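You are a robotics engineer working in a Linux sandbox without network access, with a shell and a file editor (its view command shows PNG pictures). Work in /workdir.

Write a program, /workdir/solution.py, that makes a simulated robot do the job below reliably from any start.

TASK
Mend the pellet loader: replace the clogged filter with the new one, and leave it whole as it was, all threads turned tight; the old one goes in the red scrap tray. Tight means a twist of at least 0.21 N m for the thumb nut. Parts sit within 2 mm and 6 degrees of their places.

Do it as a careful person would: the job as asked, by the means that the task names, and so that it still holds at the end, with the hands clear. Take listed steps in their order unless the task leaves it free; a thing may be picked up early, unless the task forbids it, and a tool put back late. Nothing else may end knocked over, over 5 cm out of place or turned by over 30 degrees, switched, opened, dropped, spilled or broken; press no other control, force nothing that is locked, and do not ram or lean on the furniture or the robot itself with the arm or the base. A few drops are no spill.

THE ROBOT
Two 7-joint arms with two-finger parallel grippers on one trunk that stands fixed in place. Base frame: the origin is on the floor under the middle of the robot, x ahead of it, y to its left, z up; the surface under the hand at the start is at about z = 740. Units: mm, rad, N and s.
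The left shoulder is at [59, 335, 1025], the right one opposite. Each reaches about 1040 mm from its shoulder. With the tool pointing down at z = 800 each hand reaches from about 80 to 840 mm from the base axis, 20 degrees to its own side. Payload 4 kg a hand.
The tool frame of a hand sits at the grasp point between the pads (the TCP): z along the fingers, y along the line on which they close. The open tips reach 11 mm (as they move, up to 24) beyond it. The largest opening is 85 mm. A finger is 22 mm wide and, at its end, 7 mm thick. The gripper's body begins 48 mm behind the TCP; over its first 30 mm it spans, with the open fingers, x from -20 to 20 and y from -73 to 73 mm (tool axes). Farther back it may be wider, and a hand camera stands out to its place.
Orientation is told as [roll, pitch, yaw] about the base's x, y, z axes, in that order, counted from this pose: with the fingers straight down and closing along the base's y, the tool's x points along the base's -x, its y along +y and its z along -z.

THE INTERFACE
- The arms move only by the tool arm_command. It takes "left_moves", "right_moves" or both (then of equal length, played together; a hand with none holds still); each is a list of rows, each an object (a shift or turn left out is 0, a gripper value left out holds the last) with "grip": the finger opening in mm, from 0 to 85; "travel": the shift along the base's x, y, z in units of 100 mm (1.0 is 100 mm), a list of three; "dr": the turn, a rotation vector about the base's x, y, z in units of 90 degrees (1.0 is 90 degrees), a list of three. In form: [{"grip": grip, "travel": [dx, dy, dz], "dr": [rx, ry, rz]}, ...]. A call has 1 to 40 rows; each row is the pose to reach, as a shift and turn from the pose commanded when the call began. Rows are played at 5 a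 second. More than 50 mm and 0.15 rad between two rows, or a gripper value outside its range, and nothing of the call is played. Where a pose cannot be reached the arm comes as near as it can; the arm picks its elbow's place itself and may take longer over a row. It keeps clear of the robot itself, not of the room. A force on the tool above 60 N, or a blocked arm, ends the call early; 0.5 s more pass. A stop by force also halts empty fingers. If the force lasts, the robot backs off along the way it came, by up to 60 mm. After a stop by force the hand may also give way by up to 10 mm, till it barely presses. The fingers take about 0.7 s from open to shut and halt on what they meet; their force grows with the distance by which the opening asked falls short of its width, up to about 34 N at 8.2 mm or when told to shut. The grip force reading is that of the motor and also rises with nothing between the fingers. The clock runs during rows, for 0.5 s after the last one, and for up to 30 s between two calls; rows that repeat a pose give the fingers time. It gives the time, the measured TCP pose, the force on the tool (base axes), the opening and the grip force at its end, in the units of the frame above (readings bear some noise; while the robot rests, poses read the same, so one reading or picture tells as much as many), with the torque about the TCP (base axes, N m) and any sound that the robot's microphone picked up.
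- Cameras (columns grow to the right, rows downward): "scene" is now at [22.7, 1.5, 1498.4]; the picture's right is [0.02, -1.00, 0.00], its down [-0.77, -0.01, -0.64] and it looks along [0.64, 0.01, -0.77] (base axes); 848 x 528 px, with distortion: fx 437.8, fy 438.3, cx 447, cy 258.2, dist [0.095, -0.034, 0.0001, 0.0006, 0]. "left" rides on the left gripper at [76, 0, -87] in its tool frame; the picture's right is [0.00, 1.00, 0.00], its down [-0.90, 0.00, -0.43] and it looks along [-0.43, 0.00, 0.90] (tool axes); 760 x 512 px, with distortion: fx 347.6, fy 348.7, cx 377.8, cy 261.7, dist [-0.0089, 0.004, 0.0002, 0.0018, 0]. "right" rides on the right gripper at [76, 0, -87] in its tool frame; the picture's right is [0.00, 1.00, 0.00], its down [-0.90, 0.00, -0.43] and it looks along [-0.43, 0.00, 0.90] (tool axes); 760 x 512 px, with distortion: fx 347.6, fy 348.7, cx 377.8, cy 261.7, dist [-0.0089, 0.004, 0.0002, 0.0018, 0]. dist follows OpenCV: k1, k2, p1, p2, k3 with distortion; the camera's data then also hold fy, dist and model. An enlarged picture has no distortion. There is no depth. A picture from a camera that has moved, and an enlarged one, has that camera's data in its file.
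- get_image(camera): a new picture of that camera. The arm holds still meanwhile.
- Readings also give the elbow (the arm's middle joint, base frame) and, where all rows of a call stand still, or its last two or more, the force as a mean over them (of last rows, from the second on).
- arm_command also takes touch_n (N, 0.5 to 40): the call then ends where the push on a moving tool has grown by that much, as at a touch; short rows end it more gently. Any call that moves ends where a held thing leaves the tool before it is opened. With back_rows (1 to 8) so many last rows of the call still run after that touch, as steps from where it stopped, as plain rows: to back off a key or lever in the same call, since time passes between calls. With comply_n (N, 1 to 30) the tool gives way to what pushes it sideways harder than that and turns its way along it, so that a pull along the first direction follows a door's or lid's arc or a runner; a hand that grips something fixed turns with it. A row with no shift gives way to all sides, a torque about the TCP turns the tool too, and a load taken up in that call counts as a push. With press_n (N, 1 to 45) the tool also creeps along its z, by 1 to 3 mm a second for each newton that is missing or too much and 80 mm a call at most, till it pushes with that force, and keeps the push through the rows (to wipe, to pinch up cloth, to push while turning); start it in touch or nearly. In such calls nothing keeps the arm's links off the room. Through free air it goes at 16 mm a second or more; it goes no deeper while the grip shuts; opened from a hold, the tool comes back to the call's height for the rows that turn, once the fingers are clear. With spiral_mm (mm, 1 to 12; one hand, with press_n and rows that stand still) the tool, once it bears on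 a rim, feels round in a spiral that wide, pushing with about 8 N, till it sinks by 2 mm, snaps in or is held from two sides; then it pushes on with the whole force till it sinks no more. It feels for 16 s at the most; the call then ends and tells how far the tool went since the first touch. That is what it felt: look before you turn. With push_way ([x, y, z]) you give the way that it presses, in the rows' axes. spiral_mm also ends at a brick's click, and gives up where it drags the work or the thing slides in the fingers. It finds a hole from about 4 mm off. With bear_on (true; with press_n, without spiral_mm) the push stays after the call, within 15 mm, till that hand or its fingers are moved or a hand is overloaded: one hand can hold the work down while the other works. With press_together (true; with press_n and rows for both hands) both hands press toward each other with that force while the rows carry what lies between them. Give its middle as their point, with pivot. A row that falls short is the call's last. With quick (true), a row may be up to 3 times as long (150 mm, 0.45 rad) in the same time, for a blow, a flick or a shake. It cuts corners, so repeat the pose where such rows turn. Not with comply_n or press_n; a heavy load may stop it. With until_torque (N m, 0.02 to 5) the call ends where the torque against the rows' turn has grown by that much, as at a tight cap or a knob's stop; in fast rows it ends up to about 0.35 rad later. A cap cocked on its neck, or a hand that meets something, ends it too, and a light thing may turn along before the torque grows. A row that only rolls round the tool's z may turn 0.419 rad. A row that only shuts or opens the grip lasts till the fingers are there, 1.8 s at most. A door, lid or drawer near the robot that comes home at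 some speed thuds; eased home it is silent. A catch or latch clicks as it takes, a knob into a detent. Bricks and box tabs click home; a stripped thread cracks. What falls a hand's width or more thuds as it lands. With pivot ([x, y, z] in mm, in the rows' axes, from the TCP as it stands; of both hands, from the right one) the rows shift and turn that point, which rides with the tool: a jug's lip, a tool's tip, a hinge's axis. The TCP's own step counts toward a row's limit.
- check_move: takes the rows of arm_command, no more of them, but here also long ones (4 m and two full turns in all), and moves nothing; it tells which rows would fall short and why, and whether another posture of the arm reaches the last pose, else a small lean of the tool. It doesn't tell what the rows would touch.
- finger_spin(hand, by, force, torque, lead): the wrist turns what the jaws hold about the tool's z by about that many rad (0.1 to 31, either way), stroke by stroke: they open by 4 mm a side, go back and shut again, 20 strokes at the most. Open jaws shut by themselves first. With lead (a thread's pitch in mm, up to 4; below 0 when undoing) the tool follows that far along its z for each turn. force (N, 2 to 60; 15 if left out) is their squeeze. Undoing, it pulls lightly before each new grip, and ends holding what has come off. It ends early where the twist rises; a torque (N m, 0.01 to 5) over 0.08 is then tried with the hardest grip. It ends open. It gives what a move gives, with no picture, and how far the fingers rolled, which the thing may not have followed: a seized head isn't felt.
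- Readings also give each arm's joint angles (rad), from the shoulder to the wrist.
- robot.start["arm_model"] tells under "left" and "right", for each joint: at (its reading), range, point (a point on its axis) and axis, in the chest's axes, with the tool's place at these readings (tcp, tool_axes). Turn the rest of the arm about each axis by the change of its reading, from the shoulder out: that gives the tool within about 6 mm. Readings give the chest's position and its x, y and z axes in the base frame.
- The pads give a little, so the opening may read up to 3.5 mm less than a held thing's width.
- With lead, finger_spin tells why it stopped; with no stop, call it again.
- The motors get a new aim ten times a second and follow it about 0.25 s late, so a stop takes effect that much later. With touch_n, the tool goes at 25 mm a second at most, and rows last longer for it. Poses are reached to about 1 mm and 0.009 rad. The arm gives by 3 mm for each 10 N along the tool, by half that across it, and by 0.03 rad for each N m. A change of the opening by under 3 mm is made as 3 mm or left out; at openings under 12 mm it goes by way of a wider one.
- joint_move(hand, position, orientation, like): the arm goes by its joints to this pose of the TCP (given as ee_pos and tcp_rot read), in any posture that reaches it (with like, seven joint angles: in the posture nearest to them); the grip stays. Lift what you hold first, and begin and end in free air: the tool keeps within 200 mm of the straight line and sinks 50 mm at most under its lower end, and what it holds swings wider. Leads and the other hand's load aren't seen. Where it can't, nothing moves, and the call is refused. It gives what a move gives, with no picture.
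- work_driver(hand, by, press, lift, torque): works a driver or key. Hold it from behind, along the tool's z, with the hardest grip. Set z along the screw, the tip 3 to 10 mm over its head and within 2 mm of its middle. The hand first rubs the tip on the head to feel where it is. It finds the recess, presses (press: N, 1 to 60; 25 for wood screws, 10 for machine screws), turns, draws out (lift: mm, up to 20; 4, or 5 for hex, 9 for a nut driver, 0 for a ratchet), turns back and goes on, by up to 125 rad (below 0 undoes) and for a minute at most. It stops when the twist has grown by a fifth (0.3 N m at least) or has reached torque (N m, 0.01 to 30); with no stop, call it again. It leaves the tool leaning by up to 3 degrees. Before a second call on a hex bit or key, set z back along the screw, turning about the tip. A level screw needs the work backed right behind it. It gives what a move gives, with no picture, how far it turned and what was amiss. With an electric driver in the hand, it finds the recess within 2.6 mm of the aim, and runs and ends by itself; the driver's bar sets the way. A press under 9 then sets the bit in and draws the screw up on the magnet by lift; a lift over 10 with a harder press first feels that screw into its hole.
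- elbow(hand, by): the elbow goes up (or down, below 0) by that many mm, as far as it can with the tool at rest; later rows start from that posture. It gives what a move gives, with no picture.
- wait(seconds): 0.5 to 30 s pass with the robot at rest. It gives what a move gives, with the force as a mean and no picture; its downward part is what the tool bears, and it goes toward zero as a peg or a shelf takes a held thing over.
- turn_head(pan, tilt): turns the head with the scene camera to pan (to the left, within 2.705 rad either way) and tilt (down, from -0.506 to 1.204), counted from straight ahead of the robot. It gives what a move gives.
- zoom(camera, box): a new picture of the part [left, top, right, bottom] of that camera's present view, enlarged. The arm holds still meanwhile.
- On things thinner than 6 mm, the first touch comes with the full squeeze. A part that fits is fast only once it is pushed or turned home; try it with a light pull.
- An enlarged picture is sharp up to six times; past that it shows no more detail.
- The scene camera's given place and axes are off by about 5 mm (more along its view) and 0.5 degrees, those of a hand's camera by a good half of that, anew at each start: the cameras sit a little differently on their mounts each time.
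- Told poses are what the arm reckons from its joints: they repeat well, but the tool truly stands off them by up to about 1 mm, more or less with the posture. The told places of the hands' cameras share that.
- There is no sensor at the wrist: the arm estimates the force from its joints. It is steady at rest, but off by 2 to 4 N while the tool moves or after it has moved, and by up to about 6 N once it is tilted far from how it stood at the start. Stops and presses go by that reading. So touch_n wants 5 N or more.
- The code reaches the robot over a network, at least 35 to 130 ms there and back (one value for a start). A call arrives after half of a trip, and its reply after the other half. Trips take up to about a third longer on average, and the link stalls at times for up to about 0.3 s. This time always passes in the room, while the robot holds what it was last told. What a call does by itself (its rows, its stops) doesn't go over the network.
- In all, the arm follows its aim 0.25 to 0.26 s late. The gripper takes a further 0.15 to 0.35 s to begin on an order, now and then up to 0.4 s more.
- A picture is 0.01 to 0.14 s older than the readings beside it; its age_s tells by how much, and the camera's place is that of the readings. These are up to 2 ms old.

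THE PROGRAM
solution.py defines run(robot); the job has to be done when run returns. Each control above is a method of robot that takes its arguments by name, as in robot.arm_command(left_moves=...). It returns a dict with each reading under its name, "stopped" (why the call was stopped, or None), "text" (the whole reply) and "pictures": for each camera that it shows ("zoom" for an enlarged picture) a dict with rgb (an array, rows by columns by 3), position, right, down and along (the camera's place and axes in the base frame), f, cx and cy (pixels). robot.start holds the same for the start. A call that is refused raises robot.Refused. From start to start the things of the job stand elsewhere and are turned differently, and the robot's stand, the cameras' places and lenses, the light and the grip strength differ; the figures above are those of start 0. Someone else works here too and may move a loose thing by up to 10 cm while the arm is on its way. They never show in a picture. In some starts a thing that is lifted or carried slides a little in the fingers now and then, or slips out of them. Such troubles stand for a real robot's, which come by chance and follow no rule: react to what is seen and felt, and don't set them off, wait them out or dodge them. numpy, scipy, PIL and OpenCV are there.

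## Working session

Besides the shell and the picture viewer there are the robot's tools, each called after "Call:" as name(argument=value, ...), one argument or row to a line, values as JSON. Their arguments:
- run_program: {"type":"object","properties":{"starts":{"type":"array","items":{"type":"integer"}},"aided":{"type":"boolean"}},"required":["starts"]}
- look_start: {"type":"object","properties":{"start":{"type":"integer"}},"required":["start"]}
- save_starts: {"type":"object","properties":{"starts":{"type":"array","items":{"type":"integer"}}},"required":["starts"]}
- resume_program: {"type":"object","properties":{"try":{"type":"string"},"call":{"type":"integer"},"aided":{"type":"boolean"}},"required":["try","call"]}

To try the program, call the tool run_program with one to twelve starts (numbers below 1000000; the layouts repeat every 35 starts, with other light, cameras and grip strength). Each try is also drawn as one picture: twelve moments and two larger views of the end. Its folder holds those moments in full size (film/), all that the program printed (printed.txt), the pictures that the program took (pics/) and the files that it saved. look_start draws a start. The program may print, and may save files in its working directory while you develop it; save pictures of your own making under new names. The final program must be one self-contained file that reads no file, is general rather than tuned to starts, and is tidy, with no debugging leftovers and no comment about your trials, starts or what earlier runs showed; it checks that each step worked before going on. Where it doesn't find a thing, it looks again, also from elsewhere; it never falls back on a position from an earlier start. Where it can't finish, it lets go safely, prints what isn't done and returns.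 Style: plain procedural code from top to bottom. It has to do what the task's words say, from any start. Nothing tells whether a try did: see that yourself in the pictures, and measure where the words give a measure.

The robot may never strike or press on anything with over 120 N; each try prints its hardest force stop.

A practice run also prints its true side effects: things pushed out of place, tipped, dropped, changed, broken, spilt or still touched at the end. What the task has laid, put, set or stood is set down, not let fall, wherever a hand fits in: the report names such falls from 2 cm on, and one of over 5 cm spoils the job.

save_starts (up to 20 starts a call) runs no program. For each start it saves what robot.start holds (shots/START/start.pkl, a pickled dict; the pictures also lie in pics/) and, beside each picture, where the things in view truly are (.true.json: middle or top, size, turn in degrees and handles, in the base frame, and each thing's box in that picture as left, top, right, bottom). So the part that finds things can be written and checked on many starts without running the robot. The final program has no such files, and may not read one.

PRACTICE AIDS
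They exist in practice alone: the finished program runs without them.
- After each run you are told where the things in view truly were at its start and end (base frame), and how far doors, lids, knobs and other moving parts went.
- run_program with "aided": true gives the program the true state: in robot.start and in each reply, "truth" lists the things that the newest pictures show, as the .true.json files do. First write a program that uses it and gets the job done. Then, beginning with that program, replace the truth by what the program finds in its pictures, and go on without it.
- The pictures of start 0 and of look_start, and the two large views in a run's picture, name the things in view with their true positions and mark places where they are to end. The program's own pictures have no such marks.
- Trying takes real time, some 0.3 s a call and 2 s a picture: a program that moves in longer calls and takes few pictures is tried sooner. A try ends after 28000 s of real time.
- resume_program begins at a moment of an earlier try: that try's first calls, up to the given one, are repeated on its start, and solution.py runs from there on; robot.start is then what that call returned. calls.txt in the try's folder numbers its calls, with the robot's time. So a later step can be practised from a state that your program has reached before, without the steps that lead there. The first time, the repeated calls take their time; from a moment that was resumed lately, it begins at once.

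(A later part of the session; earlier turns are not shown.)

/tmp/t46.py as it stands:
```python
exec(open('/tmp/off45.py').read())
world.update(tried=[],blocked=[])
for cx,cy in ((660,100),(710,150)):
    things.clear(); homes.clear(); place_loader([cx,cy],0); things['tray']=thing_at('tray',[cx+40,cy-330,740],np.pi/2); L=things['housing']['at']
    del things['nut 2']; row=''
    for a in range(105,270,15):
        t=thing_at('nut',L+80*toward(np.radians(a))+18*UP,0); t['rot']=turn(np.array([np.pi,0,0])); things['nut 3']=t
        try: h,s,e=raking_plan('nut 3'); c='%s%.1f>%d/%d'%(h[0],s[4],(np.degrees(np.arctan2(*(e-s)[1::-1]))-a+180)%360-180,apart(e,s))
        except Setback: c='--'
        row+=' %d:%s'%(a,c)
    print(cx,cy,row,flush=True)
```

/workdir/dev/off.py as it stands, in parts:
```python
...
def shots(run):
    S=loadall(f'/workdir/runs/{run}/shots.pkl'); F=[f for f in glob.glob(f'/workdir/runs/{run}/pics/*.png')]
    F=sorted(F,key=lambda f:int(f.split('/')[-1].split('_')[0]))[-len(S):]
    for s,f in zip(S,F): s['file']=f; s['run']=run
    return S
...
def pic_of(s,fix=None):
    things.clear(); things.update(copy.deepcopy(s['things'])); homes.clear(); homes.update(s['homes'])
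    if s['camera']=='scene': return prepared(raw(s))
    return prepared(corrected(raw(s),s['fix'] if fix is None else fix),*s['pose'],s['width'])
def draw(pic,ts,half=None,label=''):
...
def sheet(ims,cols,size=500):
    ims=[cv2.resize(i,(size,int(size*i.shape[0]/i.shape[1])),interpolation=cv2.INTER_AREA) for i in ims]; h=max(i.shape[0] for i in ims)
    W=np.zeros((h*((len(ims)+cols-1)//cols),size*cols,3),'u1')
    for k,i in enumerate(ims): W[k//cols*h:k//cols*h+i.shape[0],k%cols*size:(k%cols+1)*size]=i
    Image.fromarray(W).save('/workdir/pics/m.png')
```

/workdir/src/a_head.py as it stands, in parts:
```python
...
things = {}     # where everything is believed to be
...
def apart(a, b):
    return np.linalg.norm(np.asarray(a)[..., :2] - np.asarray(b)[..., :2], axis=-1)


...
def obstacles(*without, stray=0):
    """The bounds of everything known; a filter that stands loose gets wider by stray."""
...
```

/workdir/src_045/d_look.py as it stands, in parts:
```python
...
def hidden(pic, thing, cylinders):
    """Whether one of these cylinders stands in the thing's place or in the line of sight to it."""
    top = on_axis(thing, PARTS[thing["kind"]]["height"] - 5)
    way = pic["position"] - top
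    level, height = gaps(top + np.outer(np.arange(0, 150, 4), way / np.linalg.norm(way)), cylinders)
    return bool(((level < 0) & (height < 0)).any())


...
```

```bash
cd /workdir && sed -n 1,400p src/e_task.py
```

```text
# ---------------------------------------------------------------- taking and setting down

TILTS = (0, 0.1, 0.2, 0.28, 0.35, 0.45, 0.55, 0.65, 0.75)
LEAST_TILT, MOST_TILT = -0.55, 0.8
HOVER = 45.0

# A grip is a heading, a tilt, the pinch point in the thing's axes, and the thing's width there.


def opening(width):
    return min(width + 20, 85)


def usual_grip(thing, heading, tilt):
    return heading, tilt, PARTS[thing["kind"]]["hold"] * UP, PARTS[thing["kind"]]["width"]


def pinch_state(thing, heading, tilt, point=None):
    x, y, z = on_axis(thing, PARTS[thing["kind"]]["hold"]) if point is None else thing["at"] + thing["rot"] @ point
    return np.array([x, y, max(z, floor_at(thing["at"]) + 1 + 7 * np.cos(tilt) + 11 * abs(np.sin(tilt))), heading, tilt])


def tries_at(state):
    return sum(np.linalg.norm((state - other) * [1, 1, 1, 30, 50]) < 12 for other in world["tried"])


def grip_cost(hand, thing, grip, body, cylinders):
    """How awkward it is to have the fingers round the thing in this way; infinite where they cannot be."""
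    state, loader = pinch_state(thing, *grip[:3]), things["housing"]["at"]
    rise = max(HOVER, STUD_TOP + 10 - lowest(thing) if apart(state, loader) < 60 else 0)
    room = room_round(state, body, cylinders) if in_reach(hand, state) and in_reach(hand, raised(state, rise)) else 0
    if room < 1:
        return np.inf
    behind = max(0, (state[0] + body @ tool_axes(state)[0]).max() - loader[0] - BACK)
    askew = abs(wrap(grip[0] - outward(hand, state)))
    return 2 * abs(grip[1]) + 2 * tries_at(state) + 0.3 * askew + (16 - room) / 6 + behind / 40


def plan(hand, name, target=None, tilts=TILTS):
    """The best grip for an upright thing, with which it can also be put at the target."""
    thing, best = things[name], (np.inf, None)
    body, cylinders = body_points(opening(PARTS[thing["kind"]]["width"])), obstacles(name)

    def costs_at(pose, headings, tilt):
        return np.array([grip_cost(hand, pose, usual_grip(pose, heading, tilt), body, cylinders)
                         if abs(wrap(heading - outward(hand, pose["at"]))) < 2.2 - 1.5 * tilt else np.inf
                         for heading in headings])

    headings = outward(hand, thing["at"]) + np.arange(-2.1, 2.2, 0.15)
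    for tilt in tilts:
        if 2 * tilt > best[0]:
            break
        costs = costs_at(thing, headings, tilt)
        if target and np.isfinite(costs).any():
            there = costs_at(target, headings + wrap(yaw_of(target["rot"] @ thing["rot"].T)), tilt)
            costs += there if thing["kind"] in ("lid", "cover") else there.min()
        if costs.min() < best[0]:
            best = (costs.min(), usual_grip(thing, headings[np.argmin(costs)], tilt))
    return best[1]


def setting_tilt(held, tilt):
    """The tilt at which a held thing is set down as nearly upright as it can rest, and how far it then leans."""
    if abs(held["rot"][1, 2]) > 0.7:
        return tilt, np.pi / 2
    for lean in PARTS[held["kind"]]["rests"]:
        for wanted in wrap(upright_tilt(held) + np.array([-lean, lean])):
            if LEAST_TILT - 0.33 < wanted < MOST_TILT + 0.33:
                return np.clip(wanted, LEAST_TILT, MOST_TILT), lean
    return np.clip(upright_tilt(held), LEAST_TILT, MOST_TILT), np.pi


def on_edge(lid, state):
    """For an overturned lid held by a lug: whether its underside faces the camera (1) or not (-1), and the tilt that
    swings it a little past upright."""
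    side = np.sign((on_axis(lid, -83) - state[:3]) @ toward(state[3]))
    return side, state[4] - side * (lean_of(lid) - 1.3)


def handles(thing):
    """Where a thing can be pinched: a point in its axes, its width there, and the line across it unless it is round."""
    kind, part = thing["kind"], PARTS[thing["kind"]]
    if overturned(thing):
        lug = max(STUD_ANGLES, key=lambda angle: thing["rot"][2] @ toward(angle))
        return [(83 * toward(lug) + 2.5 * UP, 24, toward(lug + np.pi / 2))]
    if kind == "cover" and lean_of(thing) > 0.8:
        return [(10 * UP, 56, None)]
    ends = [] if kind in ("lid", "cover") else [(part["height"] / 2 * UP, part["height"], UP)]
    return [(part["hold"] * UP, part["width"], None)] + ends


def righting_plan(hand, name, thing):
    """The best grip for a thing that lies in any way, and how far it will lean once it has been set down again."""
    axis, out = thing["rot"][:, 2], outward(hand, thing["at"])
    cylinders, best = obstacles(name), (np.inf, None, np.inf)
    for point, width, across in handles(thing):
        body, by_knob = body_points(opening(width)), across is None and point[2] > 20 and width < 40
        for heading in out + wrap(np.arctan2(axis[1], axis[0]) - out + np.arange(24) * np.pi / 12):
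            for tilt in np.linspace(LEAST_TILT, MOST_TILT, 16):
                grip, held = (heading, tilt, point, width), dict(thing, rot=tool_axes([0, 0, 0, heading, tilt]).T @ thing["rot"])
                square = abs(held["rot"][1, 2]) < 0.11 if across is None else abs(held["rot"][1] @ across) > 0.96
                if not square or by_knob and abs(upright_tilt(held)) > 0.76:
                    continue
                if overturned(thing):
                    wanted = on_edge(thing, pinch_state(thing, *grip[:3]))[1]
                    cost, left = 6 * max(0, wanted - MOST_TILT, LEAST_TILT - wanted), 0
                else:
                    last_tilt, left = setting_tilt(held, tilt)
                    cost = 4 * left + 5 * abs(abs(wrap(upright_tilt(held) - last_tilt)) - left) * (across is None)
                if cost + 2 * abs(tilt) < best[0]:
                    cost += grip_cost(hand, thing, grip, body, cylinders) + 8 * (not handy(hand, pinch_state(thing, *grip[:3])))
                    best = min(best, (cost, grip, left), key=lambda option: option[0])
    return best[1:]


def hover_and_see(hand, name, grip):
    """Goes over a thing and looks at it; tells whether it is where it was believed to be."""
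    thing = things[name]
    use(hand)
    travel(hand, raised(pinch_state(thing, *grip[:3]), HOVER), opening(grip[3]))
    pic = look(hand)
    notice(pic, name)
    seen = sight(name, pic, 30)
    if seen is None:
        things[name] = dict(thing, lost=True, close_ups=[pic])
        return False
    log("seen", name, seen["at"], yaw_of(seen["rot"]), seen["match"])  #D
    if hand == "right" and thing["at"][2] > TABLE + 5:
        # The thing's place is known from the left camera, so this tells how the right one sits.
        world[hand]["fix"][:3] += np.array([pic["right"], pic["down"], pic["along"]]) @ (thing["at"] - seen["at"] - seen["off"])
        return True
    things[name] = seen
    return apart(seen["at"], thing["at"]) < 12


def take(hand, name, grip):
    """Tries to grip a thing, which is looked at twice on the way; tells whether the hand holds it."""
    world["tried"].append(pinch_state(things[name], *grip[:3]))
    if not hover_and_see(hand, name, grip):
        return False
    thing, state = things[name], pinch_state(things[name], *grip[:3])
    play(hand, [raised(state, HOVER - 5)] + line(raised(state, HOVER - 5), state, 15) + [state])
    seen = locate(look(hand), thing, 6, (-3, 0, 3))
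    log("between", name, seen["at"] - thing["at"], measured(hand) - state, seen["off"][2], seen["match"])  #D
    if miss(hand, state) < 3.5 and (seen["match"] > SEEN and apart(seen["at"], thing["at"]) < 6 or not upright(thing)):
        set_grip(hand, 0)
        if abs(reading(hand, "grip_width") - grip[3]) < 4:
            hold(hand, name, thing)
            world[hand]["held"]["at"][1] -= (thing["at"] + thing["rot"] @ grip[2] - tool_pose(hand)[0]) @ tool_pose(hand)[1][:, 1]
            return True
        log("TEXT width", reading(hand, "grip_width"), grip)  #D
        set_grip(hand, opening(grip[3]))
    move(hand, raised(state, HOVER), 25)
    things[name] = dict(thing, lost=True)
    return False


def let_go(hand):
    """Takes the load off the held thing, opens and draws up."""
    state, width = world[hand]["state"].copy(), world[hand]["held"]["width"]
    state[2] = measured(hand)[2] - 0.5
    move(hand, state)
    put_away(hand)
    set_grip(hand, opening(width))
    move(hand, raised(state, HOVER), 25)


def free_places(hand, near):
    """Free places on the table for the held thing that are well within reach, those near a point first."""
    held, loader = world[hand]["held"], things["housing"]["at"]
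    radius = max(np.hypot(x, y) + r for x, y, r, _, _ in PARTS[held["kind"]]["solids"])
    x, y = np.meshgrid(np.arange(-300, BACK - 80 - radius, 10), np.arange(-400, 450, 10))
    places = loader + np.column_stack([x.ravel(), y.ravel(), 0 * x.ravel()])
    level, height = gaps(places, obstacles(held["name"]))
    room = (level - radius - np.where(height < -32, 65, 45)).min(1)
    for blocked in world["blocked"]:
        room = np.minimum(room, apart(places, blocked) - 2 * radius - 50)
    beyond = np.maximum(np.abs(apart(places, SHOULDER["left"]) - 510) - 170, apart(places, SHOULDER[hand]) - 760)
    order = np.argsort(apart(places, near) + 20 * np.maximum(-room, 0) + 20 * np.maximum(beyond, 0))
    return places[np.r_[order[:10], order[10:800:10]]]


def parking_state(hand, near):
    """The state in which the hand sets its load down on a free place: upright, or so that it can be righted next."""
    held = world[hand]["held"]
    tilt, lean = setting_tilt(held, near[4])
    body, cylinders, makeshift = body_points(opening(held["width"])), obstacles(held["name"]), []
    for place in free_places(hand, near):
        out = outward(hand, place)
        wanted = 0 if held["kind"] == "nut" else np.clip(wrap(near[3] - out), -1.5, 1.5)
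        for askew in sorted(wanted + np.arange(-4, 4, 0.25), key=lambda askew: abs(askew - wanted)):
            state = np.array([*place, out + askew, tilt])
            pose = dict(held, at=tool_axes(state) @ held["at"], rot=tool_axes(state) @ held["rot"])
            state[:3] -= [*on_axis(pose, PARTS[held["kind"]]["height"] / 2)[:2], lowest(pose)]
            pose["at"] = pose["at"] + state[:3]
            if abs(askew) > 2.1 or not in_reach(hand, state) or room_round(raised(state, 5), body, cylinders) < 10:
                continue
            makeshift.append(state)
            if handy(hand, state) and handy(hand, raised(state, HOVER)):
                if lean == 0 or righting_plan("left", held["name"], pose)[1] < lean:
                    return state
    if makeshift:
        return makeshift[0]
    raise Setback(f"there is no free place for the {held['name']}")


def set_down(hand, state):
    """Lowers the held thing to this state and on till it bears, and lets go."""
    name = world[hand]["held"]["name"]
    for depth in range(4, 24, 4):
        play(hand, line(world[hand]["state"], raised(state, 8), 15) * (depth == 4)
             + line(raised(state, 12 - depth), raised(state, -depth), 5))
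        if measured(hand)[2] > state[2] - depth + 1.8:
            break
    log("set down", held_pose(hand)["at"], lowest(held_pose(hand)), np.degrees(lean_of(held_pose(hand))))  #D
    if measured(hand)[2] > state[2] + 14:
        world["blocked"].append(state)
        raise Setback(f"something is under the {name}")
    let_go(hand)
    things[name]["at"][2] += floor_at(state[:3]) - lowest(things[name])
    things[name] = sight(name, look(hand), 30) or dict(things[name], lost=True)


def turn_over(hand):
    """Swings the lid, which hangs from one lug, on edge, stands it on a free place and leads it over onto its underside."""
    start = world[hand]["state"]
    side, tilt = on_edge(held_pose(hand), start)
    tilt, way = np.clip(tilt, LEAST_TILT, MOST_TILT), side * toward(start[3])
    flat = thing_at("lid", start[:3] - 83 * way, np.arctan2(way[1], way[0]))
    hold(hand, "lid", turned(flat, 2.1 * np.cross(way, UP), start[:3]))
    body, cylinders = body_points(44), obstacles("lid")
    for place in free_places(hand, start):
        for heading in outward(hand, place) + np.array([0, 0.5, -0.5, 1, -1, 1.5, -1.5, 2, -2]):
            way = side * toward(heading)
            arc = [np.array([*(place - 68 * way + 145 * (np.sin(angle) * way + np.cos(angle) * UP)), heading, tilt])
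                   for angle in np.linspace(-0.2, 1.46, 20)]
            if all(handy(hand, state) and room_round(state, body, cylinders) > 10 for state in [raised(arc[0], HOVER), *arc]):
                travel(hand, raised(arc[0], HOVER))
                look(hand)  #D
                play(hand, line(world[hand]["state"], arc[0], 10) + arc[:13])
                log("turning over", place, way, measured(hand) - arc[12], reading(hand, "contact_force"))  #D
                if measured(hand)[2] < arc[12][2] + 5:
                    play(hand, arc[13:])
                hold(hand, "lid", thing_at("lid", place, np.arctan2(way[1], way[0])))
                return let_go(hand)
    raise Setback("there is no room to turn the lid over")


def park(hand):
    """Sets the held thing down on a free place nearby."""
    if overturned(held_pose(hand)):
        return turn_over(hand)
    start, name = world[hand]["state"], world[hand]["held"]["name"]
    state = parking_state(hand, start)
    for _ in range(4):
        travel(hand, raised(state, 36))
        pic = look(hand)
        check_hold(hand, pic)
        notice(pic, name)
        last, state = state, parking_state(hand, start)
        if np.linalg.norm((state - last) * [1, 1, 0, 50, 50]) < 22:
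            return set_down(hand, state)
    raise Setback(f"there is no free place for the {name}")


def raking_plan(name):
    """A hand, and the states between which its shut fingers can push a thing into the open."""
    points, body, others, everything = surface(things[name]), body_points(0), obstacles(name), obstacles()
    middle, options = np.r_[points.mean(0)[:2], floor_at(points[0]) + 6], []
    low = others[others[:, 4] < TABLE + 50]
    for way in toward(np.arange(24) * np.pi / 12):
        for far in (45, 90):
            room = [gaps(points + gone * way, low)[0].min() for gone in range(0, far + 1, 15)]
            if min(room) > min(room[0], 0) - 2:
                gain = min(gaps(points + far * way, others)[0].min(), 30)
                options += [(20 * abs(tilt) + 0.2 * apart(middle + far * way, SHOULDER[hand]) - 2 * gain, hand, way, far, tilt)
                            for hand in SHOULDER for tilt in np.linspace(LEAST_TILT, MOST_TILT, 8)]
    for _, hand, way, far, tilt in sorted(options, key=lambda option: option[0]):
        for heading in outward(hand, middle) + np.array(sorted(np.arange(-2, 2.1, 0.25), key=abs)):
            touch = np.array([*(middle + 11 * abs(np.sin(tilt)) * UP), heading, tilt])
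            touch[:3] -= 4 * tool_axes(touch)[:, 2] + (((middle - points) @ way).max() + 10) * way
            end = touch + [*(far * way), 0, 0]
            push = [touch] + line(touch, end, 15)
            if in_reach(hand, end) and all(room_round(state, body, others, sideways=True) > 1 for state in push):
                for start in (touch - [*(run_up * way), 0, 0] for run_up in (8, 20, 32)):
                    reached = in_reach(hand, start) and in_reach(hand, raised(start, HOVER))
                    if reached and not tries_at(start) and room_round(start, body, everything) > 1:
                        return hand, start, end
    raise Setback(f"there is no way to get the fingers to the {name}")


def rake(name):
    """Pushes a thing that the fingers cannot get round, or cannot lift, into the open."""
    things[name] = dict(things[name], lost=True)
    hand, start, end = raking_plan(name)
    log("RAKE", name, hand, start, end)  #D
    world["tried"].append(start)
    use(hand)
    travel(hand, raised(start, HOVER), 0)
    play(hand, line(world[hand]["state"], start, 12) + line(start, end, 6))
    log("raked", measured(hand) - end, reading(hand, "contact_force"))  #D
    play(hand, line(end, start, 12) + line(start, raised(start, HOVER), 25))


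def fetch(hand, name, target=None, tilts=TILTS):
    """Takes a thing so that it can be put at the target; if need be it is first stood up or brought nearer."""
    for _ in range(10):
        thing = whereabouts(name)
        if roofed(name):
            rake(name)
            continue
        grip = plan(hand, name, target, tilts) if upright(thing) else None
        if grip:
            if take(hand, name, grip):
                return
            continue
        helper, grip = "left", righting_plan("left", name, thing)[0]
        if grip is None:
            helper, grip = "right", righting_plan("right", name, thing)[0]
        log("RIGHTING", name, helper, grip)  #D
        if grip is None:
            rake(name)
        elif take(helper, name, grip):
            park(helper)
            things[name]["lost"] = True
    raise Setback(f"the {name} could not be gripped")


def lower_into_place(name, heading, holds=lambda state: True):
    """Brings the held part over its place and lowers it, trying a little to each side where it bears too early."""
    home, part = homes[name], PARTS[homes[name]["kind"]]
    over = np.array([*home["at"][:2], part["entry"]])
    travel("left", carrying_state("left", over + UP * max(10, STUD_TOP + 8 - part["entry"]), heading))
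    shifts = [np.zeros(3)] + [r * toward(a) for r, n in ((2, 6), (4, 10)) for a in np.linspace(0, 2 * np.pi, n, endpoint=False)]
    for shift in shifts:
        if check_hold("left", look("left")) > 4.5:
            raise Setback(f"the {name} has shifted in the fingers")
        if name == "lid":
            heading = measured("left")[3] + wrap(yaw_of(home["rot"] @ held_pose("left")["rot"].T), 2 * np.pi / 3)
        state = carrying_state("left", over + shift, heading)
        if not in_reach("left", state, REACH + 14):
            break
        move("left", raised(state, 4), 15)
        state -= (measured("left") - raised(state, 4)) * [0.7, 0.7, 0, 0.7, 0]
        move("left", raised(state, -5.5), 3.5)
        log("try", name, shift, held_pose("left")["at"] - over, reading("left", "contact_force"))  #D
        if home["kind"] == "nut":
            if held_pose("left")["at"][2] < part["entry"] - 0.4 and holds(state):
                return
        elif held_pose("left")["at"][2] < part["entry"] - 2.7:
            move("left", raised(state, part["seat"] - part["entry"] - 4), 4)
            log("seated", name, held_pose("left")["at"] - home["at"])  #D
            if held_pose("left")["at"][2] < part["seat"] + 4.5:
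                return
        move("left", raised(world["left"]["state"], state[2] + 8 - world["left"]["state"][2]), 10)
    raise Setback(f"the {name} does not go into its place")


# ---------------------------------------------------------------- thumb nuts

def on_stud(name):
    """Whether a nut is on its stud; if it has just been found there, notes how far over its seat it stands."""
    lost, nut = things[name].get("lost"), whereabouts(name)
    over = nut["at"] - homes[name]["at"]
    there = upright(nut) and np.hypot(*over[:2]) < 5 and -4 < over[2] < 13
    if there and lost:
        nut["risen"] = np.clip(over[2], 0, THREAD)
    return there


def nut_stance(name):
    """How the hand works a nut: its heading, its tilt, and the two headings between which it can turn."""
    stud = homes[name]["at"]
    out = outward("left", stud)
    for tilt, sweep in ((0, 2.4), (0.15, 0.85), (0.25, 0.85), (0.35, 0.85)):
        if in_reach("left", np.array([stud[0], stud[1], STUD_TOP + 18, out + sweep, tilt])):
            break
    radial = stud - things["housing"]["at"]
    return out + np.clip(wrap(np.arctan2(radial[1], radial[0]) - out, np.pi), -sweep, sweep), tilt, out - sweep, out + sweep


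def swing(heading, rise=0.0):
    """Turns the left hand about the upright axis of the nut; rise lifts or presses it meanwhile."""
    arm = world["left"]
    start, tilted = arm["state"], abs(arm["state"][4]) > 0.01
    states = line(raised(start, rise / 2), start + [0, 0, rise, heading - start[3], 0], spin=0.25 if tilted else 0.4)
    if arm["held"]:
        for state in states:
            state[:3] += (tool_axes(start) - tool_axes(state)) @ arm["held"]["at"]
    play("left", [raised(start, rise / 2)] + states, quick=tilted)


def regrip(name, risen, heading):
    """Opens, turns to this heading and shuts on the nut, which stands that far over its seat."""
    move("left", raised(pinch_state(homes[name], world["left"]["state"][3], nut_stance(name)[1]), risen))
    set_grip("left", 39)
    swing(heading)
    set_grip("left", 0)
```

```bash
cd /workdir && sed -n 400,670p src/e_task.py
```

```text
    set_grip("left", 0)
    if abs(reading("left", "grip_width") - PARTS["nut"]["width"]) > 4:
        things[name] = dict(things[name], lost=True)
        raise Setback(f"the {name} is not on its stud")


def roll(name, risen, rounds):
    """Spins a loose nut by circling the open pads round its rim; rounds above zero undo it."""
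    heading, tilt = nut_stance(name)[:2]
    set_grip("left", 39)
    move("left", raised(pinch_state(homes[name], world["left"]["state"][3], tilt), risen))
    swing(heading)
    set_grip("left", 35)
    state, axes = world["left"]["state"], turn(UP * heading)
    corners = [state + [*(axes @ [x, -y * np.sign(rounds), 0]), 0, 0]
               for x, y in ((10, 9.5), (-10, 9.5), (-10, -9.5), (10, -9.5))]
    play("left", corners * abs(rounds) + [state, state])


def nut_rise(name, expected):
    """How much higher than at the outset the camera sees the nut between the open fingers, or None."""
    pic, heading = look("left"), world["left"]["state"][3]
    axes = turn(UP * heading)
    guess = rough_fit(pic, dict(homes[name], at=homes[name]["at"] + expected * UP), 5, axes[:, 1:] * [0.4, 1])
    seen = fit([pic], guess, (0.3, 1, 3, 0, 0, 0.2), axes)
    log("rise", name, expected, seen["at"] - homes[name]["at"], seen["match"])  #D
    return seen["at"][2] - homes[name]["at"][2] - homes[name].get("outset", 0) if seen["match"] > SEEN else None


def unscrew(name):
    """Undoes a nut and ends holding it just over its stud."""
    heading, tilt, low, high = nut_stance(name)
    risen = things[name].get("risen")
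    if risen is None:
        if not hover_and_see("left", name, usual_grip(things[name], heading, tilt)):
            raise Setback(f"the {name} is not on its stud")
        homes[name] = thing_at("nut", things[name]["at"])
        move("left", pinch_state(homes[name], heading, tilt), 15)
        homes[name]["outset"] = nut_rise(name, 0) or 0
        regrip(name, 0, (low + high) / 2 - 0.85)
        things[name]["risen"] = 0
        swing((low + high) / 2 + 0.85)
        log("loose", reading("left", "ft_torque"))  #D
        risen = 0.3
        for _ in range(3):
            rounds = int((THREAD - 0.4 - risen) / 0.48)
            if rounds > 0:
                roll(name, risen, rounds)
                risen = np.clip(nut_rise(name, risen + 0.4 * rounds) or risen + 0.48 * rounds, 0, THREAD)
    else:
        travel("left", raised(pinch_state(homes[name], heading, tilt), HOVER), 39)
    for _ in range(int(1.3 * THREAD / RISE_PER_RAD / (high - low)) + 2):
        things[name]["risen"] = risen
        regrip(name, risen, low)
        before = measured("left")[2]
        swing(high, 5)
        risen = min(risen + RISE_PER_RAD * (high - low), THREAD)
        log("stroke", risen, measured("left")[2] - before, reading("left", "contact_force"), reading("left", "grip_width"))  #D
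        if measured("left")[2] > before + 2.3:
            foot = homes[name]["at"] + UP * (THREAD - RISE_PER_RAD * (high - low) / 2 + measured("left")[2] - before)
            hold("left", name, thing_at("nut", foot))
            move("left", raised(world["left"]["state"], 5))
            if measured("left")[2] > before + 5.5:
                return
            world["left"]["held"] = None
    raise Setback(f"the {name} does not come off")


def start_thread(name, state):
    """Turns the nut that has sunk onto its stud, and tells by a light pull whether the thread has taken."""
    low = nut_stance(name)[2]
    swing(max(low, state[3] - 3))
    before, pressed = measured("left")[2], world["left"]["state"]
    move("left", raised(pressed, before + 4.5 - pressed[2]))
    log("pull", name, held_pose("left")["at"] - homes[name]["at"], measured("left")[2] - before, reading("left", "contact_force"))  #D
    if measured("left")[2] < before + 2.5:
        return True
    move("left", raised(world["left"]["state"], 6))
    swing(state[3])
    return False


def twist(name):
    """The torque on the left hand about the nut's axis."""
    lever = (reading("left", "ee_pos") - homes[name]["at"]) / 1000
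    return (reading("left", "ft_torque") + np.cross(lever, reading("left", "contact_force")))[2]


def tighten(name):
    """Turns a seated nut on till the pads have slipped over a whole lobe; tells whether it resisted well beyond tight."""
    _, tilt, low, high = nut_stance(name)
    start, idle, twists = (low + high) / 2 + 0.7, [], []
    set_grip("left", 39)
    move("left", pinch_state(homes[name], world["left"]["state"][3], tilt))
    swing(start + 0.12)
    for heading in (start + 0.06, start):
        swing(heading)
        idle.append(twist(name))
    set_grip("left", 0)
    for step in range(1, 19):
        play("left", [pinch_state(homes[name], start - 0.06 * step, tilt)])
        twists.append(twist(name))
    set_grip("left", 39)
    borne = np.sort(twists)[-6:].mean() - np.mean(idle + [twist(name)])
    log("tighten", name, np.mean(idle), np.array(twists), twist(name))  #D
    look("left")  #D
    print(f"{name}: turned with {borne:.2f} N m")
    return borne > TIGHT + 0.14


# ---------------------------------------------------------------- the job

def remove(name):
    """Takes a part off the loader and parks it."""
    if name in NUTS and on_stud(name):
        unscrew(name)
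    else:
        fetch("left", name)
    park("left")
    if not upright(whereabouts(name)) or things[name]["at"][2] > TABLE + 5:
        raise Setback(f"the {name} does not stand on the table")


def see_tray(pic):
    """Brings the tray's place up to date from a picture; tells whether its rim is clearly seen."""
    patch = spot_tray(pic, things["tray"]["at"], 260)
    guesses = [things["tray"], patch] if patch else [things["tray"]]
    found = [fit([pic], rough_fit(pic, guess, 25), (9, 9, 4, 0, 0, 0.1), reaches=(6, 4, 3, 2)) for guess in guesses]
    seen = max(found, key=lambda t: t["match"])
    log("tray", seen["at"], yaw_of(seen["rot"]), seen["match"])  #D
    if seen["match"] > SEEN:
        things["tray"] = thing_at("tray", [*seen["at"][:2], TABLE], yaw_of(seen["rot"]))
    elif patch:
        things["tray"] = patch if patch["whole"] else dict(things["tray"], at=patch["at"])
    return seen["match"] > SEEN


def scrap(name):
    """Sets the clogged filter down in the scrap tray."""
    fetch("right", name, thing_at(name, [*things["tray"]["at"][:2], TRAY_FLOOR]))
    for attempt in range(6):
        foot = np.array([*things["tray"]["at"][:2], TRAY_FLOOR])
        travel("right", carrying_state("right", foot + 42 * UP, outward("right", foot)))
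        pic = look("right")
        check_hold("right", pic)
        load = held_pose("right")
        if see_tray(masked(pic, load["at"] + RIMS[name][:, :3] @ load["rot"].T)) and apart(things["tray"]["at"], foot) < 8:
            set_down("right", carrying_state("right", foot, outward("right", foot)))
            break
        if attempt == 2:
            see_tray(overview())
    if world["right"]["held"] or not scrapped(name):
        raise Setback(f"the {name} is not in the tray")


def scrapped(name):
    """Looks whether the clogged filter is in the tray."""
    pic = view("right", things["tray"]["at"])
    see_tray(pic)
    things[name] = sight(name, pic, 125) or dict(things[name], lost=True)
    return in_tray(patch_of(whereabouts(name)), 20) and lowest(things[name]) < TRAY_FLOOR + 4


def check_scrap(name):
    if not scrapped(name):
        scrap(name)


def install(name):
    """Puts the new filter, the cover or the lid into its place."""
    fetch("left", name, homes[name], TILTS[:5])
    as_it_was = world["left"]["state"][3] + wrap(yaw_of(homes[name]["rot"] @ held_pose("left")["rot"].T))
    lower_into_place(name, outward("left", homes[name]["at"]) if name == "new filter" else as_it_was)
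    let_go("left")
    things[name] = dict(homes[name])
    seen = fit([look("left")], things[name], (3, 3, 5, 0.03, 0.03, 0.1))
    log("installed", name, seen["at"] - homes[name]["at"], seen["rot"][:2, 2], seen["match"])  #D
    if seen["match"] < SEEN or np.linalg.norm(seen["at"] - homes[name]["at"]) > 6:
        things[name]["lost"] = True
        raise Setback(f"the {name} does not sit right")


def fasten(name):
    """Puts a nut on its stud, runs it down and turns it tight."""
    heading, tilt, low, high = nut_stance(name)
    if not on_stud(name):
        fetch("left", name, None, (tilt,))
    elif things[name]["risen"] > THREAD - 1:
        unscrew(name)
    if world["left"]["held"]:
        lower_into_place(name, max(heading, low + 1), lambda state: start_thread(name, state))
        move("left", raised(world["left"]["state"], measured("left")[2] - world["left"]["state"][2]))
        put_away("left")
        things[name] = dict(homes[name], risen=THREAD - 0.3)
        for _ in range(1 if high - low > 3 else 2):
            regrip(name, things[name]["risen"], min(high, low + 3.2))
            swing(low, -2)
    else:
        travel("left", raised(pinch_state(homes[name], heading, tilt), HOVER), 39)
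    for rounds in (20, 8, 8, 8):
        roll(name, 1, -rounds)
        risen = nut_rise(name, 0)
        things[name]["risen"] = 0
        if (risen is None or risen < 3) and tighten(name):
            move("left", raised(world["left"]["state"], HOVER))
            return
    raise Setback(f"the {name} does not get tight")


def empty_hands(on_the_spot=False):
    """Sets down what a hand still holds, or opens it, and draws it up."""
    for hand in SHOULDER:
        arm = world[hand]
        if arm["held"] and on_the_spot:
            name = arm["held"]["name"]
            while measured(hand)[2] < arm["state"][2] + 3 and lowest(held_pose(hand)) > TABLE - 5:
                move(hand, raised(arm["state"], -6))
            let_go(hand)
            things[name]["lost"] = True
        elif arm["held"]:
            park(hand)
        elif arm["state"][2] < TABLE + 180:
            set_grip(hand, max(reading(hand, "grip_width"), 39))
            move(hand, raised(arm["state"], HOVER))


def persist(step, *args):
    """Does a step, trying again after each setback."""
    for attempt in range(6):
        try:
            checkpoint(step, args, attempt)  #D
            if attempt:
                empty_hands(attempt > 3)
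            return step(*args)
        except Setback as setback:
            print(f"{' '.join([step.__name__, *args])}: {setback}")
    raise Setback("giving up")


def run(robot):
    things.clear()
    homes.clear()
    world.update(robot=robot, reply=robot.start, blocked=[], tried=[], side=np.inf)
    for hand in SHOULDER:
        world[hand] = dict(held=None, fix=np.zeros(6))
        take_measured(hand)
    steps = [(unfold, "left"), (unfold, "right"), (find_loader,), (find_spares,), (calibrate,)]
    steps += [(remove, name) for name in NUTS + ["lid", "cover"]] + [(scrap, "old filter")]
    steps += [(install, name) for name in ("new filter", "cover", "lid")] + [(fasten, name) for name in NUTS]
    steps += [(check_scrap, "old filter")]
    steps = begin(robot, steps)  #D
    try:
        while steps:
            persist(*steps[0])
            steps.pop(0)
        print("The new filter is in, the loader is closed and tight, and the clogged filter is in the tray.")
    except (Setback, robot.Refused) as trouble:
        print(f"Not done ({trouble}):", ", ".join(" ".join([step.__name__, *args]) for step, *args in steps))
    try:
        persist(empty_hands)
        for hand in SHOULDER:
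            persist(use, hand)
    except (Setback, robot.Refused) as trouble:
        print("The hands could not be drawn clear:", trouble)
    finish()  #D
```

```bash
cd /workdir && ls runs/047 | head -20; ls runs/047/* | head -30; cat dev/off.py | head -60; cat dev/debug.py
```

```text
import glob,pickle,sys,time,copy
from PIL import Image
exec(''.join(open(f).read() for f in sorted(glob.glob('/workdir/src/*.py'))))
np.set_printoptions(precision=2,suppress=True,linewidth=200)
VERB=[False]
def log(*a):
    if VERB[0]: print(*a)
def loadall(f):
    out=[]
    with open(f,'rb') as h:
        while True:
            try: out.append(pickle.load(h))
            except EOFError: return out
def shots(run):
    S=loadall(f'/workdir/runs/{run}/shots.pkl'); F=[f for f in glob.glob(f'/workdir/runs/{run}/pics/*.png')]
    F=sorted(F,key=lambda f:int(f.split('/')[-1].split('_')[0]))[-len(S):]
    for s,f in zip(S,F): s['file']=f; s['run']=run
    return S
def raw(s):
    rgb=np.array(Image.open(s['file']).convert('RGB')); assert int(rgb.astype(np.int64).sum())==s['sum'],s['file']
    return dict(s['pic'],rgb=rgb)
def pic_of(s,fix=None):
    things.clear(); things.update(copy.deepcopy(s['things'])); homes.clear(); homes.update(s['homes'])
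    if s['camera']=='scene': return prepared(raw(s))
    return prepared(corrected(raw(s),s['fix'] if fix is None else fix),*s['pose'],s['width'])
def draw(pic,ts,half=None,label=''):
    im=(255*(pic['rgb']/255.)**.6).astype('u1'); im=cv2.resize(im,None,fx=2,fy=2,interpolation=cv2.INTER_CUBIC)
    cs,_=cv2.findContours(cv2.resize((pic['free']<.5).astype('u1'),None,fx=2,fy=2),cv2.RETR_LIST,cv2.CHAIN_APPROX_SIMPLE); cv2.drawContours(im,cs,-1,(255,255,0),1)
    for t in ts:
        for u in outline(pic,t)[1]: cv2.circle(im,tuple(np.round(u*2+.5).astype(int)),1,(255,0,0) if t['kind']!='cover' else (0,0,255),-1)
    if half:
        u=(project(pic,ts[0]['at']+UP*PARTS[ts[0]['kind']]['height']/2)*2).astype(int); x=np.clip(u[0]-half,0,im.shape[1]-2*half); y=np.clip(u[1]-half,0,im.shape[0]-2*half); im=im[y:y+2*half,x:x+2*half]
    im=np.ascontiguousarray(im); cv2.putText(im,label,(3,int(im.shape[1]/22)),0,im.shape[1]/600,(255,0,255),1+im.shape[1]//700)
    return im
def sheet(ims,cols,size=500):
    ims=[cv2.resize(i,(size,int(size*i.shape[0]/i.shape[1])),interpolation=cv2.INTER_AREA) for i in ims]; h=max(i.shape[0] for i in ims)
    W=np.zeros((h*((len(ims)+cols-1)//cols),size*cols,3),'u1')
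    for k,i in enumerate(ims): W[k//cols*h:k//cols*h+i.shape[0],k%cols*size:(k%cols+1)*size]=i
    Image.fromarray(W).save('/workdir/pics/m.png')


# ---------------------------------------------------------------- debugging only
import pickle, base64, copy
np.set_printoptions(precision=2, suppress=True, linewidth=220)
DBG = dict(calls=0, shots=[], resume=None, only=None, stop=None)
#CONFIG


class Counter:
    def __init__(self, robot):
        self.robot = robot

    def __getattr__(self, name):
        f = getattr(self.robot, name)
        if name in ("start", "Refused"):
            return f
        def call(**kw):
            r = f(**kw)
            DBG["calls"] += 1
            DBG["last"] = r
            return r
        return call


def fmt(x):
    if isinstance(x, (float, np.floating)):
        return "%.3f" % x
    return str(x)


def log(*a):
    with open("log.txt", "a") as f:
        print("%6.1f #%d" % (world["reply"].get("clock", 0), DBG["calls"]), *[fmt(x) for x in a], file=f)


def remark(hand):
    r = world["reply"]
    if r["left_elbow"][1] > DBG.get("elbow", 520) + 20:
        DBG["elbow"] = r["left_elbow"][1]; log("TEXT elbow", r["left_elbow"], measured("left"))
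    extra = [l for l in r["text"].split("\n") if l and not l.startswith(("left", "right", "chest", "head", "clock", "truth", "stops so far"))]
    if extra:
        log("TEXT", extra, measured(hand), reading(hand, "contact_force"), reading(hand, "grip_width"))


def keep(camera, pic):
    truth = DBG["last"].get("truth")
    shot = dict(n=DBG["calls"], camera=camera, pic={k: v for k, v in pic.items() if k != "rgb"}, truth=truth, things=copy.deepcopy(things), homes=copy.deepcopy(homes), clock=world["reply"].get("clock"))
    shot["sum"] = int(pic["rgb"].astype(np.int64).sum())
    if camera != "scene":
        shot.update(pose=tool_pose(camera), width=reading(camera, "grip_width"), fix=world[camera]["fix"], held=copy.deepcopy(world[camera]["held"]))
    with open("shots.pkl", "ab") as f:
        pickle.dump(shot, f)
    if truth and camera != "scene":
        p = tool_pose(camera)[0]
        near = [t for t in truth if "centre" in t and apart(t["centre"], p) < 25]
        log("  truth", [(t["name"], t["centre"], t["foot_top_z"][0], t["yaw"], t["tilt"]) for t in near], "hand", measured(camera))


def checkpoint(step, args, attempt):
    log("STEP", step.__name__, args, attempt)
    DBG["setbacks"] = DBG.get("setbacks", 0) + (attempt > 0)
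    if (DBG["setbacks"] > DBG.get("most", 4) or attempt > DBG.get("tries", 3)) and step.__name__ not in ("empty_hands", "use"):
        raise Setback("debug abort")
    if all("state" in world[h] for h in SHOULDER):
        state = dict(calls=DBG["calls"], step=(step.__name__, *args), things=things, homes=homes, hands={h: world[h] for h in SHOULDER})
        with open("checkpoints.pkl", "ab") as f:
            pickle.dump(state, f)


def begin(robot, steps):
    world["robot"] = Counter(robot)
    names = [(s[0].__name__, *s[1:]) for s in steps]
    if DBG["stop"]:
        steps = steps[:names.index(DBG["stop"])]
    if DBG["resume"]:
        state = pickle.loads(base64.b64decode(DBG["resume"]))
        things.update(state["things"]); homes.update(state["homes"]); world.update(state["hands"]); world["side"] = things["housing"]["at"][1] + SIDE; DBG["calls"] = state["calls"]
        world["reply"] = world["robot"].wait(seconds=0.5)
        steps = steps[names.index(state["step"]):]
    return steps


def finish():
    look("scene")
    log("END")ls: cannot access 'runs/047': No such file or directory
ls: cannot access 'runs/047/*': No such file or directory
```

```bash
cd /workdir && ls runs | tail -30; cat dev/t46.py; cat dev/summ.py; grep -n "SEEN\|TEXT" runs/047*604*/log.txt | head
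```

```text
045_start506
045_start507
045_start508
045_start509
045_start510
045_start511
046_start512
046_start513
046_start514
046_start515
046_start516
046_start517
046_start518
046_start519
046_start520
046_start521
046_start522
046_start523
047_start600
047_start601
047_start602
047_start603
047_start604
047_start605
047_start606
047_start607
047_start608
047_start609
047_start610
047_start611
exec(open('/workdir/dev/off.py').read())
world.update(tried=[],blocked=[])
for cx,cy in ((660,100),(710,150)):
    things.clear(); homes.clear(); place_loader([cx,cy],0); things['tray']=thing_at('tray',[cx+40,cy-330,740],np.pi/2); L=things['housing']['at']
    del things['nut 2']; row=''
    for a in range(105,270,15):
        t=thing_at('nut',L+80*toward(np.radians(a))+18*UP,0); t['rot']=turn(np.array([np.pi,0,0])); things['nut 3']=t
        try: h,s,e=raking_plan('nut 3'); c='%s%.1f>%d/%d'%(h[0],s[4],(np.degrees(np.arctan2(*(e-s)[1::-1]))-a+180)%360-180,apart(e,s))
        except Setback: c='--'
        row+=' %d:%s'%(a,c)
    print(cx,cy,row,flush=True)
import sys,glob,re,numpy as np
num=lambda s:[float(x) for x in re.findall(r'-?\d+\.?\d*',s.replace('float64',''))]
M={}
for d in sorted(glob.glob(f'/workdir/runs/{sys.argv[1]}*')):
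    print('==',d.split('/')[-1]); prev=''; T=[]; yaw=None
    for l in open(d+'/log.txt'):
        l=l.rstrip().replace('np.float64',''); w=l.split(); k=w[2]; show=False
        if k=='truth':
            m=re.search(r"'thumb nut', \[[^\]]*\], [\d.]+, (-?[\d.]+)",l); y=float(m.group(1)) if m else None
            if prev.split()[2]=='tighten' and y is not None and yaw is not None: T[-1]+=' %d°'%((yaw-y)%360)
            yaw=y
        if k=='STEP' and w[-1]!='0': show=True
        if k in('TEXT','NOTICE','DROP','LANDED','SEARCH','RIGHTING') or k=='settle' and '-s' in sys.argv: show=True
        kind=w[3] if len(w)>3 else ''
        if k in('seen','between','installed','rise','tray','calibrated') and 'old' not in w[-1]:
            m=float(w[-1]); M.setdefault((k,kind if k not in('tray','calibrated') else ''),[]).append(m); show|=m<.5
        if k=='hold':
            v=num(l[l.index('['):]); M.setdefault((k,kind),[]).append(max(v[6:8])); show|=np.linalg.norm(v[:3])>3 or max(v[6:8])<.5
            if show and 'truth' in prev: print('     ',prev[prev.index('truth'):prev.index('hand')][:170])
        if k=='try': show=any(num(l[l.index('['):l.index(']')]))
        if k=='tighten': v=num(l[l.index('nut')+5:]); T.append('%.2f/%.2f n%d'%(sorted(v[1:-1])[-1]-max(v[0],v[-1],0),sorted(v[1:-1])[-2]-max(v[0],v[-1],0),len(v)-2))
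        if k=='set': v=num(l[l.index('['):]); show=min(abs(v[3]-740),abs(v[3]-744))>2 or v[4]>4
        if show: print(l[:210])
        prev=l
    print('   tight',' | '.join(T))
print({' '.join(k):'%.2f-%.2f'%(min(v),np.median(v)) for k,v in M.items()})
33: 121.4 #61 TEXT ['heard: thud'] [624.19 143.52 866.12  -1.31  -0.05] [ 0.7  0.5 -0.3] 49.9
```

```bash
cd /workdir && sed -n 33,60p runs/047_start604/log.txt | cut -c1-200; cat > dev/t47.py <<'E'
exec(open('/workdir/dev/off.py').read())
ims=[]
for run in ('047_start604','047_start611','047_start605'):
    S=shots(run); 
    c=[s for s in S if s['camera']!='scene' and s['things'].get('nut 3') is not None and s['things']['nut 3']['at'][2]<760 and apart(s['pose'][0],s['things']['nut 3']['at'])<15]
    print(run,[s['n'] for s in c])
    for s in c[:2]:
        pic=pic_of(s); t=things['nut 3']
        print(' hidden',hidden(pic,t,obstacles('nut 3')), t['at'], things['new filter']['at'], things['housing']['at'], s['pose'][0])
        ims.append(draw(pic,[t],300,run[-3:]+' '+str(s['n'])))
sheet(ims,3,500)
E
python3 dev/t47.py
```

```text
 121.4 #61 TEXT ['heard: thud'] [624.19 143.52 866.12  -1.31  -0.05] [ 0.7  0.5 -0.3] 49.9
 121.4 #61 DROP [623.95 143.47 866.    -1.32  -0.04]
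 121.4 #61 STEP remove ('nut 3',) 1
 126.6 #66   truth [] hand [481.5  190.19 950.39  -0.32   0.29]
 128.4 #68   truth [] hand [586.21 249.42 950.01  -0.15   0.4 ]
 130.3 #70   truth [('thumb nut', [623.0, 144.0, 749.0], 740.0, -43.0, 0)] hand [624.06 143.21 950.51  -0.32   0.4 ]
 132.2 #72   truth [] hand [530.58  81.41 950.32  -0.48   0.4 ]
 132.2 #72 patches [[567.01, 155.38, 808.0, 0.6], [669.01, 221.38, 832.0, 0.47], [708.01, 149.38, 856.0, 0.43], [624.01, 143.38, 752.0, 0.41], [798.01, 152.38, 816.0, 0.36]]
 132.2 #72     pose [621.38 144.85 749.38] 0.013 740.267 0.742 0.580 True
 132.2 #72     pose [623.48 144.97 751.75] 0.784 739.025 0.622 0.276 True
 132.2 #72     pose [621.62 144.84 749.22] 0.058 739.715 0.616 0.579 True
 132.2 #72     pose [621.4  147.   750.91] 0.731 738.201 0.604 0.270 True
 132.2 #72     pose [621.4  144.84 749.36] 0.014 740.235 0.740 0.578 True
 132.2 #72     pose [621.36 144.85 749.42] 0.011 740.317 0.737 0.579 True
 132.2 #72     pose [621.38 144.85 749.38] 0.013 740.267 0.742 0.580 True
 132.2 #72     pose [621.39 144.82 749.39] 0.018 740.227 0.734 0.578 True
 132.2 #72     pose [621.32 144.83 749.41] 0.005 740.361 0.739 0.580 True
 132.2 #72     pose [621.43 144.84 749.33] 0.020 740.150 0.712 0.576 True
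 132.2 #72     pose [621.42 144.84 749.33] 0.020 740.154 0.715 0.578 True
 132.2 #72     pose [621.32 144.86 749.45] 0.007 740.389 0.733 0.580 True
 132.2 #72 SEARCH nut 3 [624.01 143.38 752.  ] [621.32 144.82 749.  ] 0.000 0.580
 132.2 #72   sight new filter [567.22 156.95 740.  ] 4.047 0.679
 132.2 #72   sight new filter [566.71 157.04 740.  ] 1.055 0.715
 132.2 #72   sight new filter [566.99 157.2  740.  ] -0.569 0.690
 132.2 #72   sight new filter [567.41 157.12 740.  ] 0.766 0.746
 132.2 #72 RIGHTING nut 3 left (np.float64(-3.269815743854009), np.float64(-0.09999999999999998), array([ 0.,  0., 13.]), 29.5)
 156.7 #74   truth [('thumb nut', [623.0, 144.0, 749.0], 740.0, -43.0, 0)] hand [621.43 144.83 798.49  -3.27  -0.1 ]
 156.7 #74   sight new filter [567.26 156.56 740.  ] 0.611 0.750
047_start604 [74, 81, 85, 92, 96, 103, 107, 114, 118, 125, 129, 136, 140, 147, 151, 158, 162, 169, 173]
 hidden True [621.32 144.82 740.  ] [566.25 156.91 740.  ] [708.7  149.98 740.  ] [621.43 144.83 798.49]
 hidden False [621.32 144.82 740.  ] [566.25 156.91 740.  ] [708.7  149.98 740.  ] [621.35 144.9  950.29]
047_start611 [63, 70, 74, 81, 85, 92, 96, 103, 107, 114, 118, 125, 129, 136, 140, 147, 151, 158, 162]
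 hidden True [545.74  32.32 744.84] [507.15  32.82 740.  ] [660.8   -1.09 740.  ] [552.23  30.74 801.35]
 hidden False [545.74  32.32 744.84] [507.15  32.82 740.  ] [660.8   -1.09 740.  ] [551.74  30.89 950.27]
047_start605 [61, 65, 67, 75, 83]
 hidden False [631.21 169.7  740.  ] [566.59 119.57 740.  ] [711.04 150.6  740.  ] [631.36 169.57 949.82]
 hidden False [631.32 169.65 740.  ] [566.59 119.57 740.  ] [711.04 150.6  740.  ] [631.57 170.05 797.89]
```

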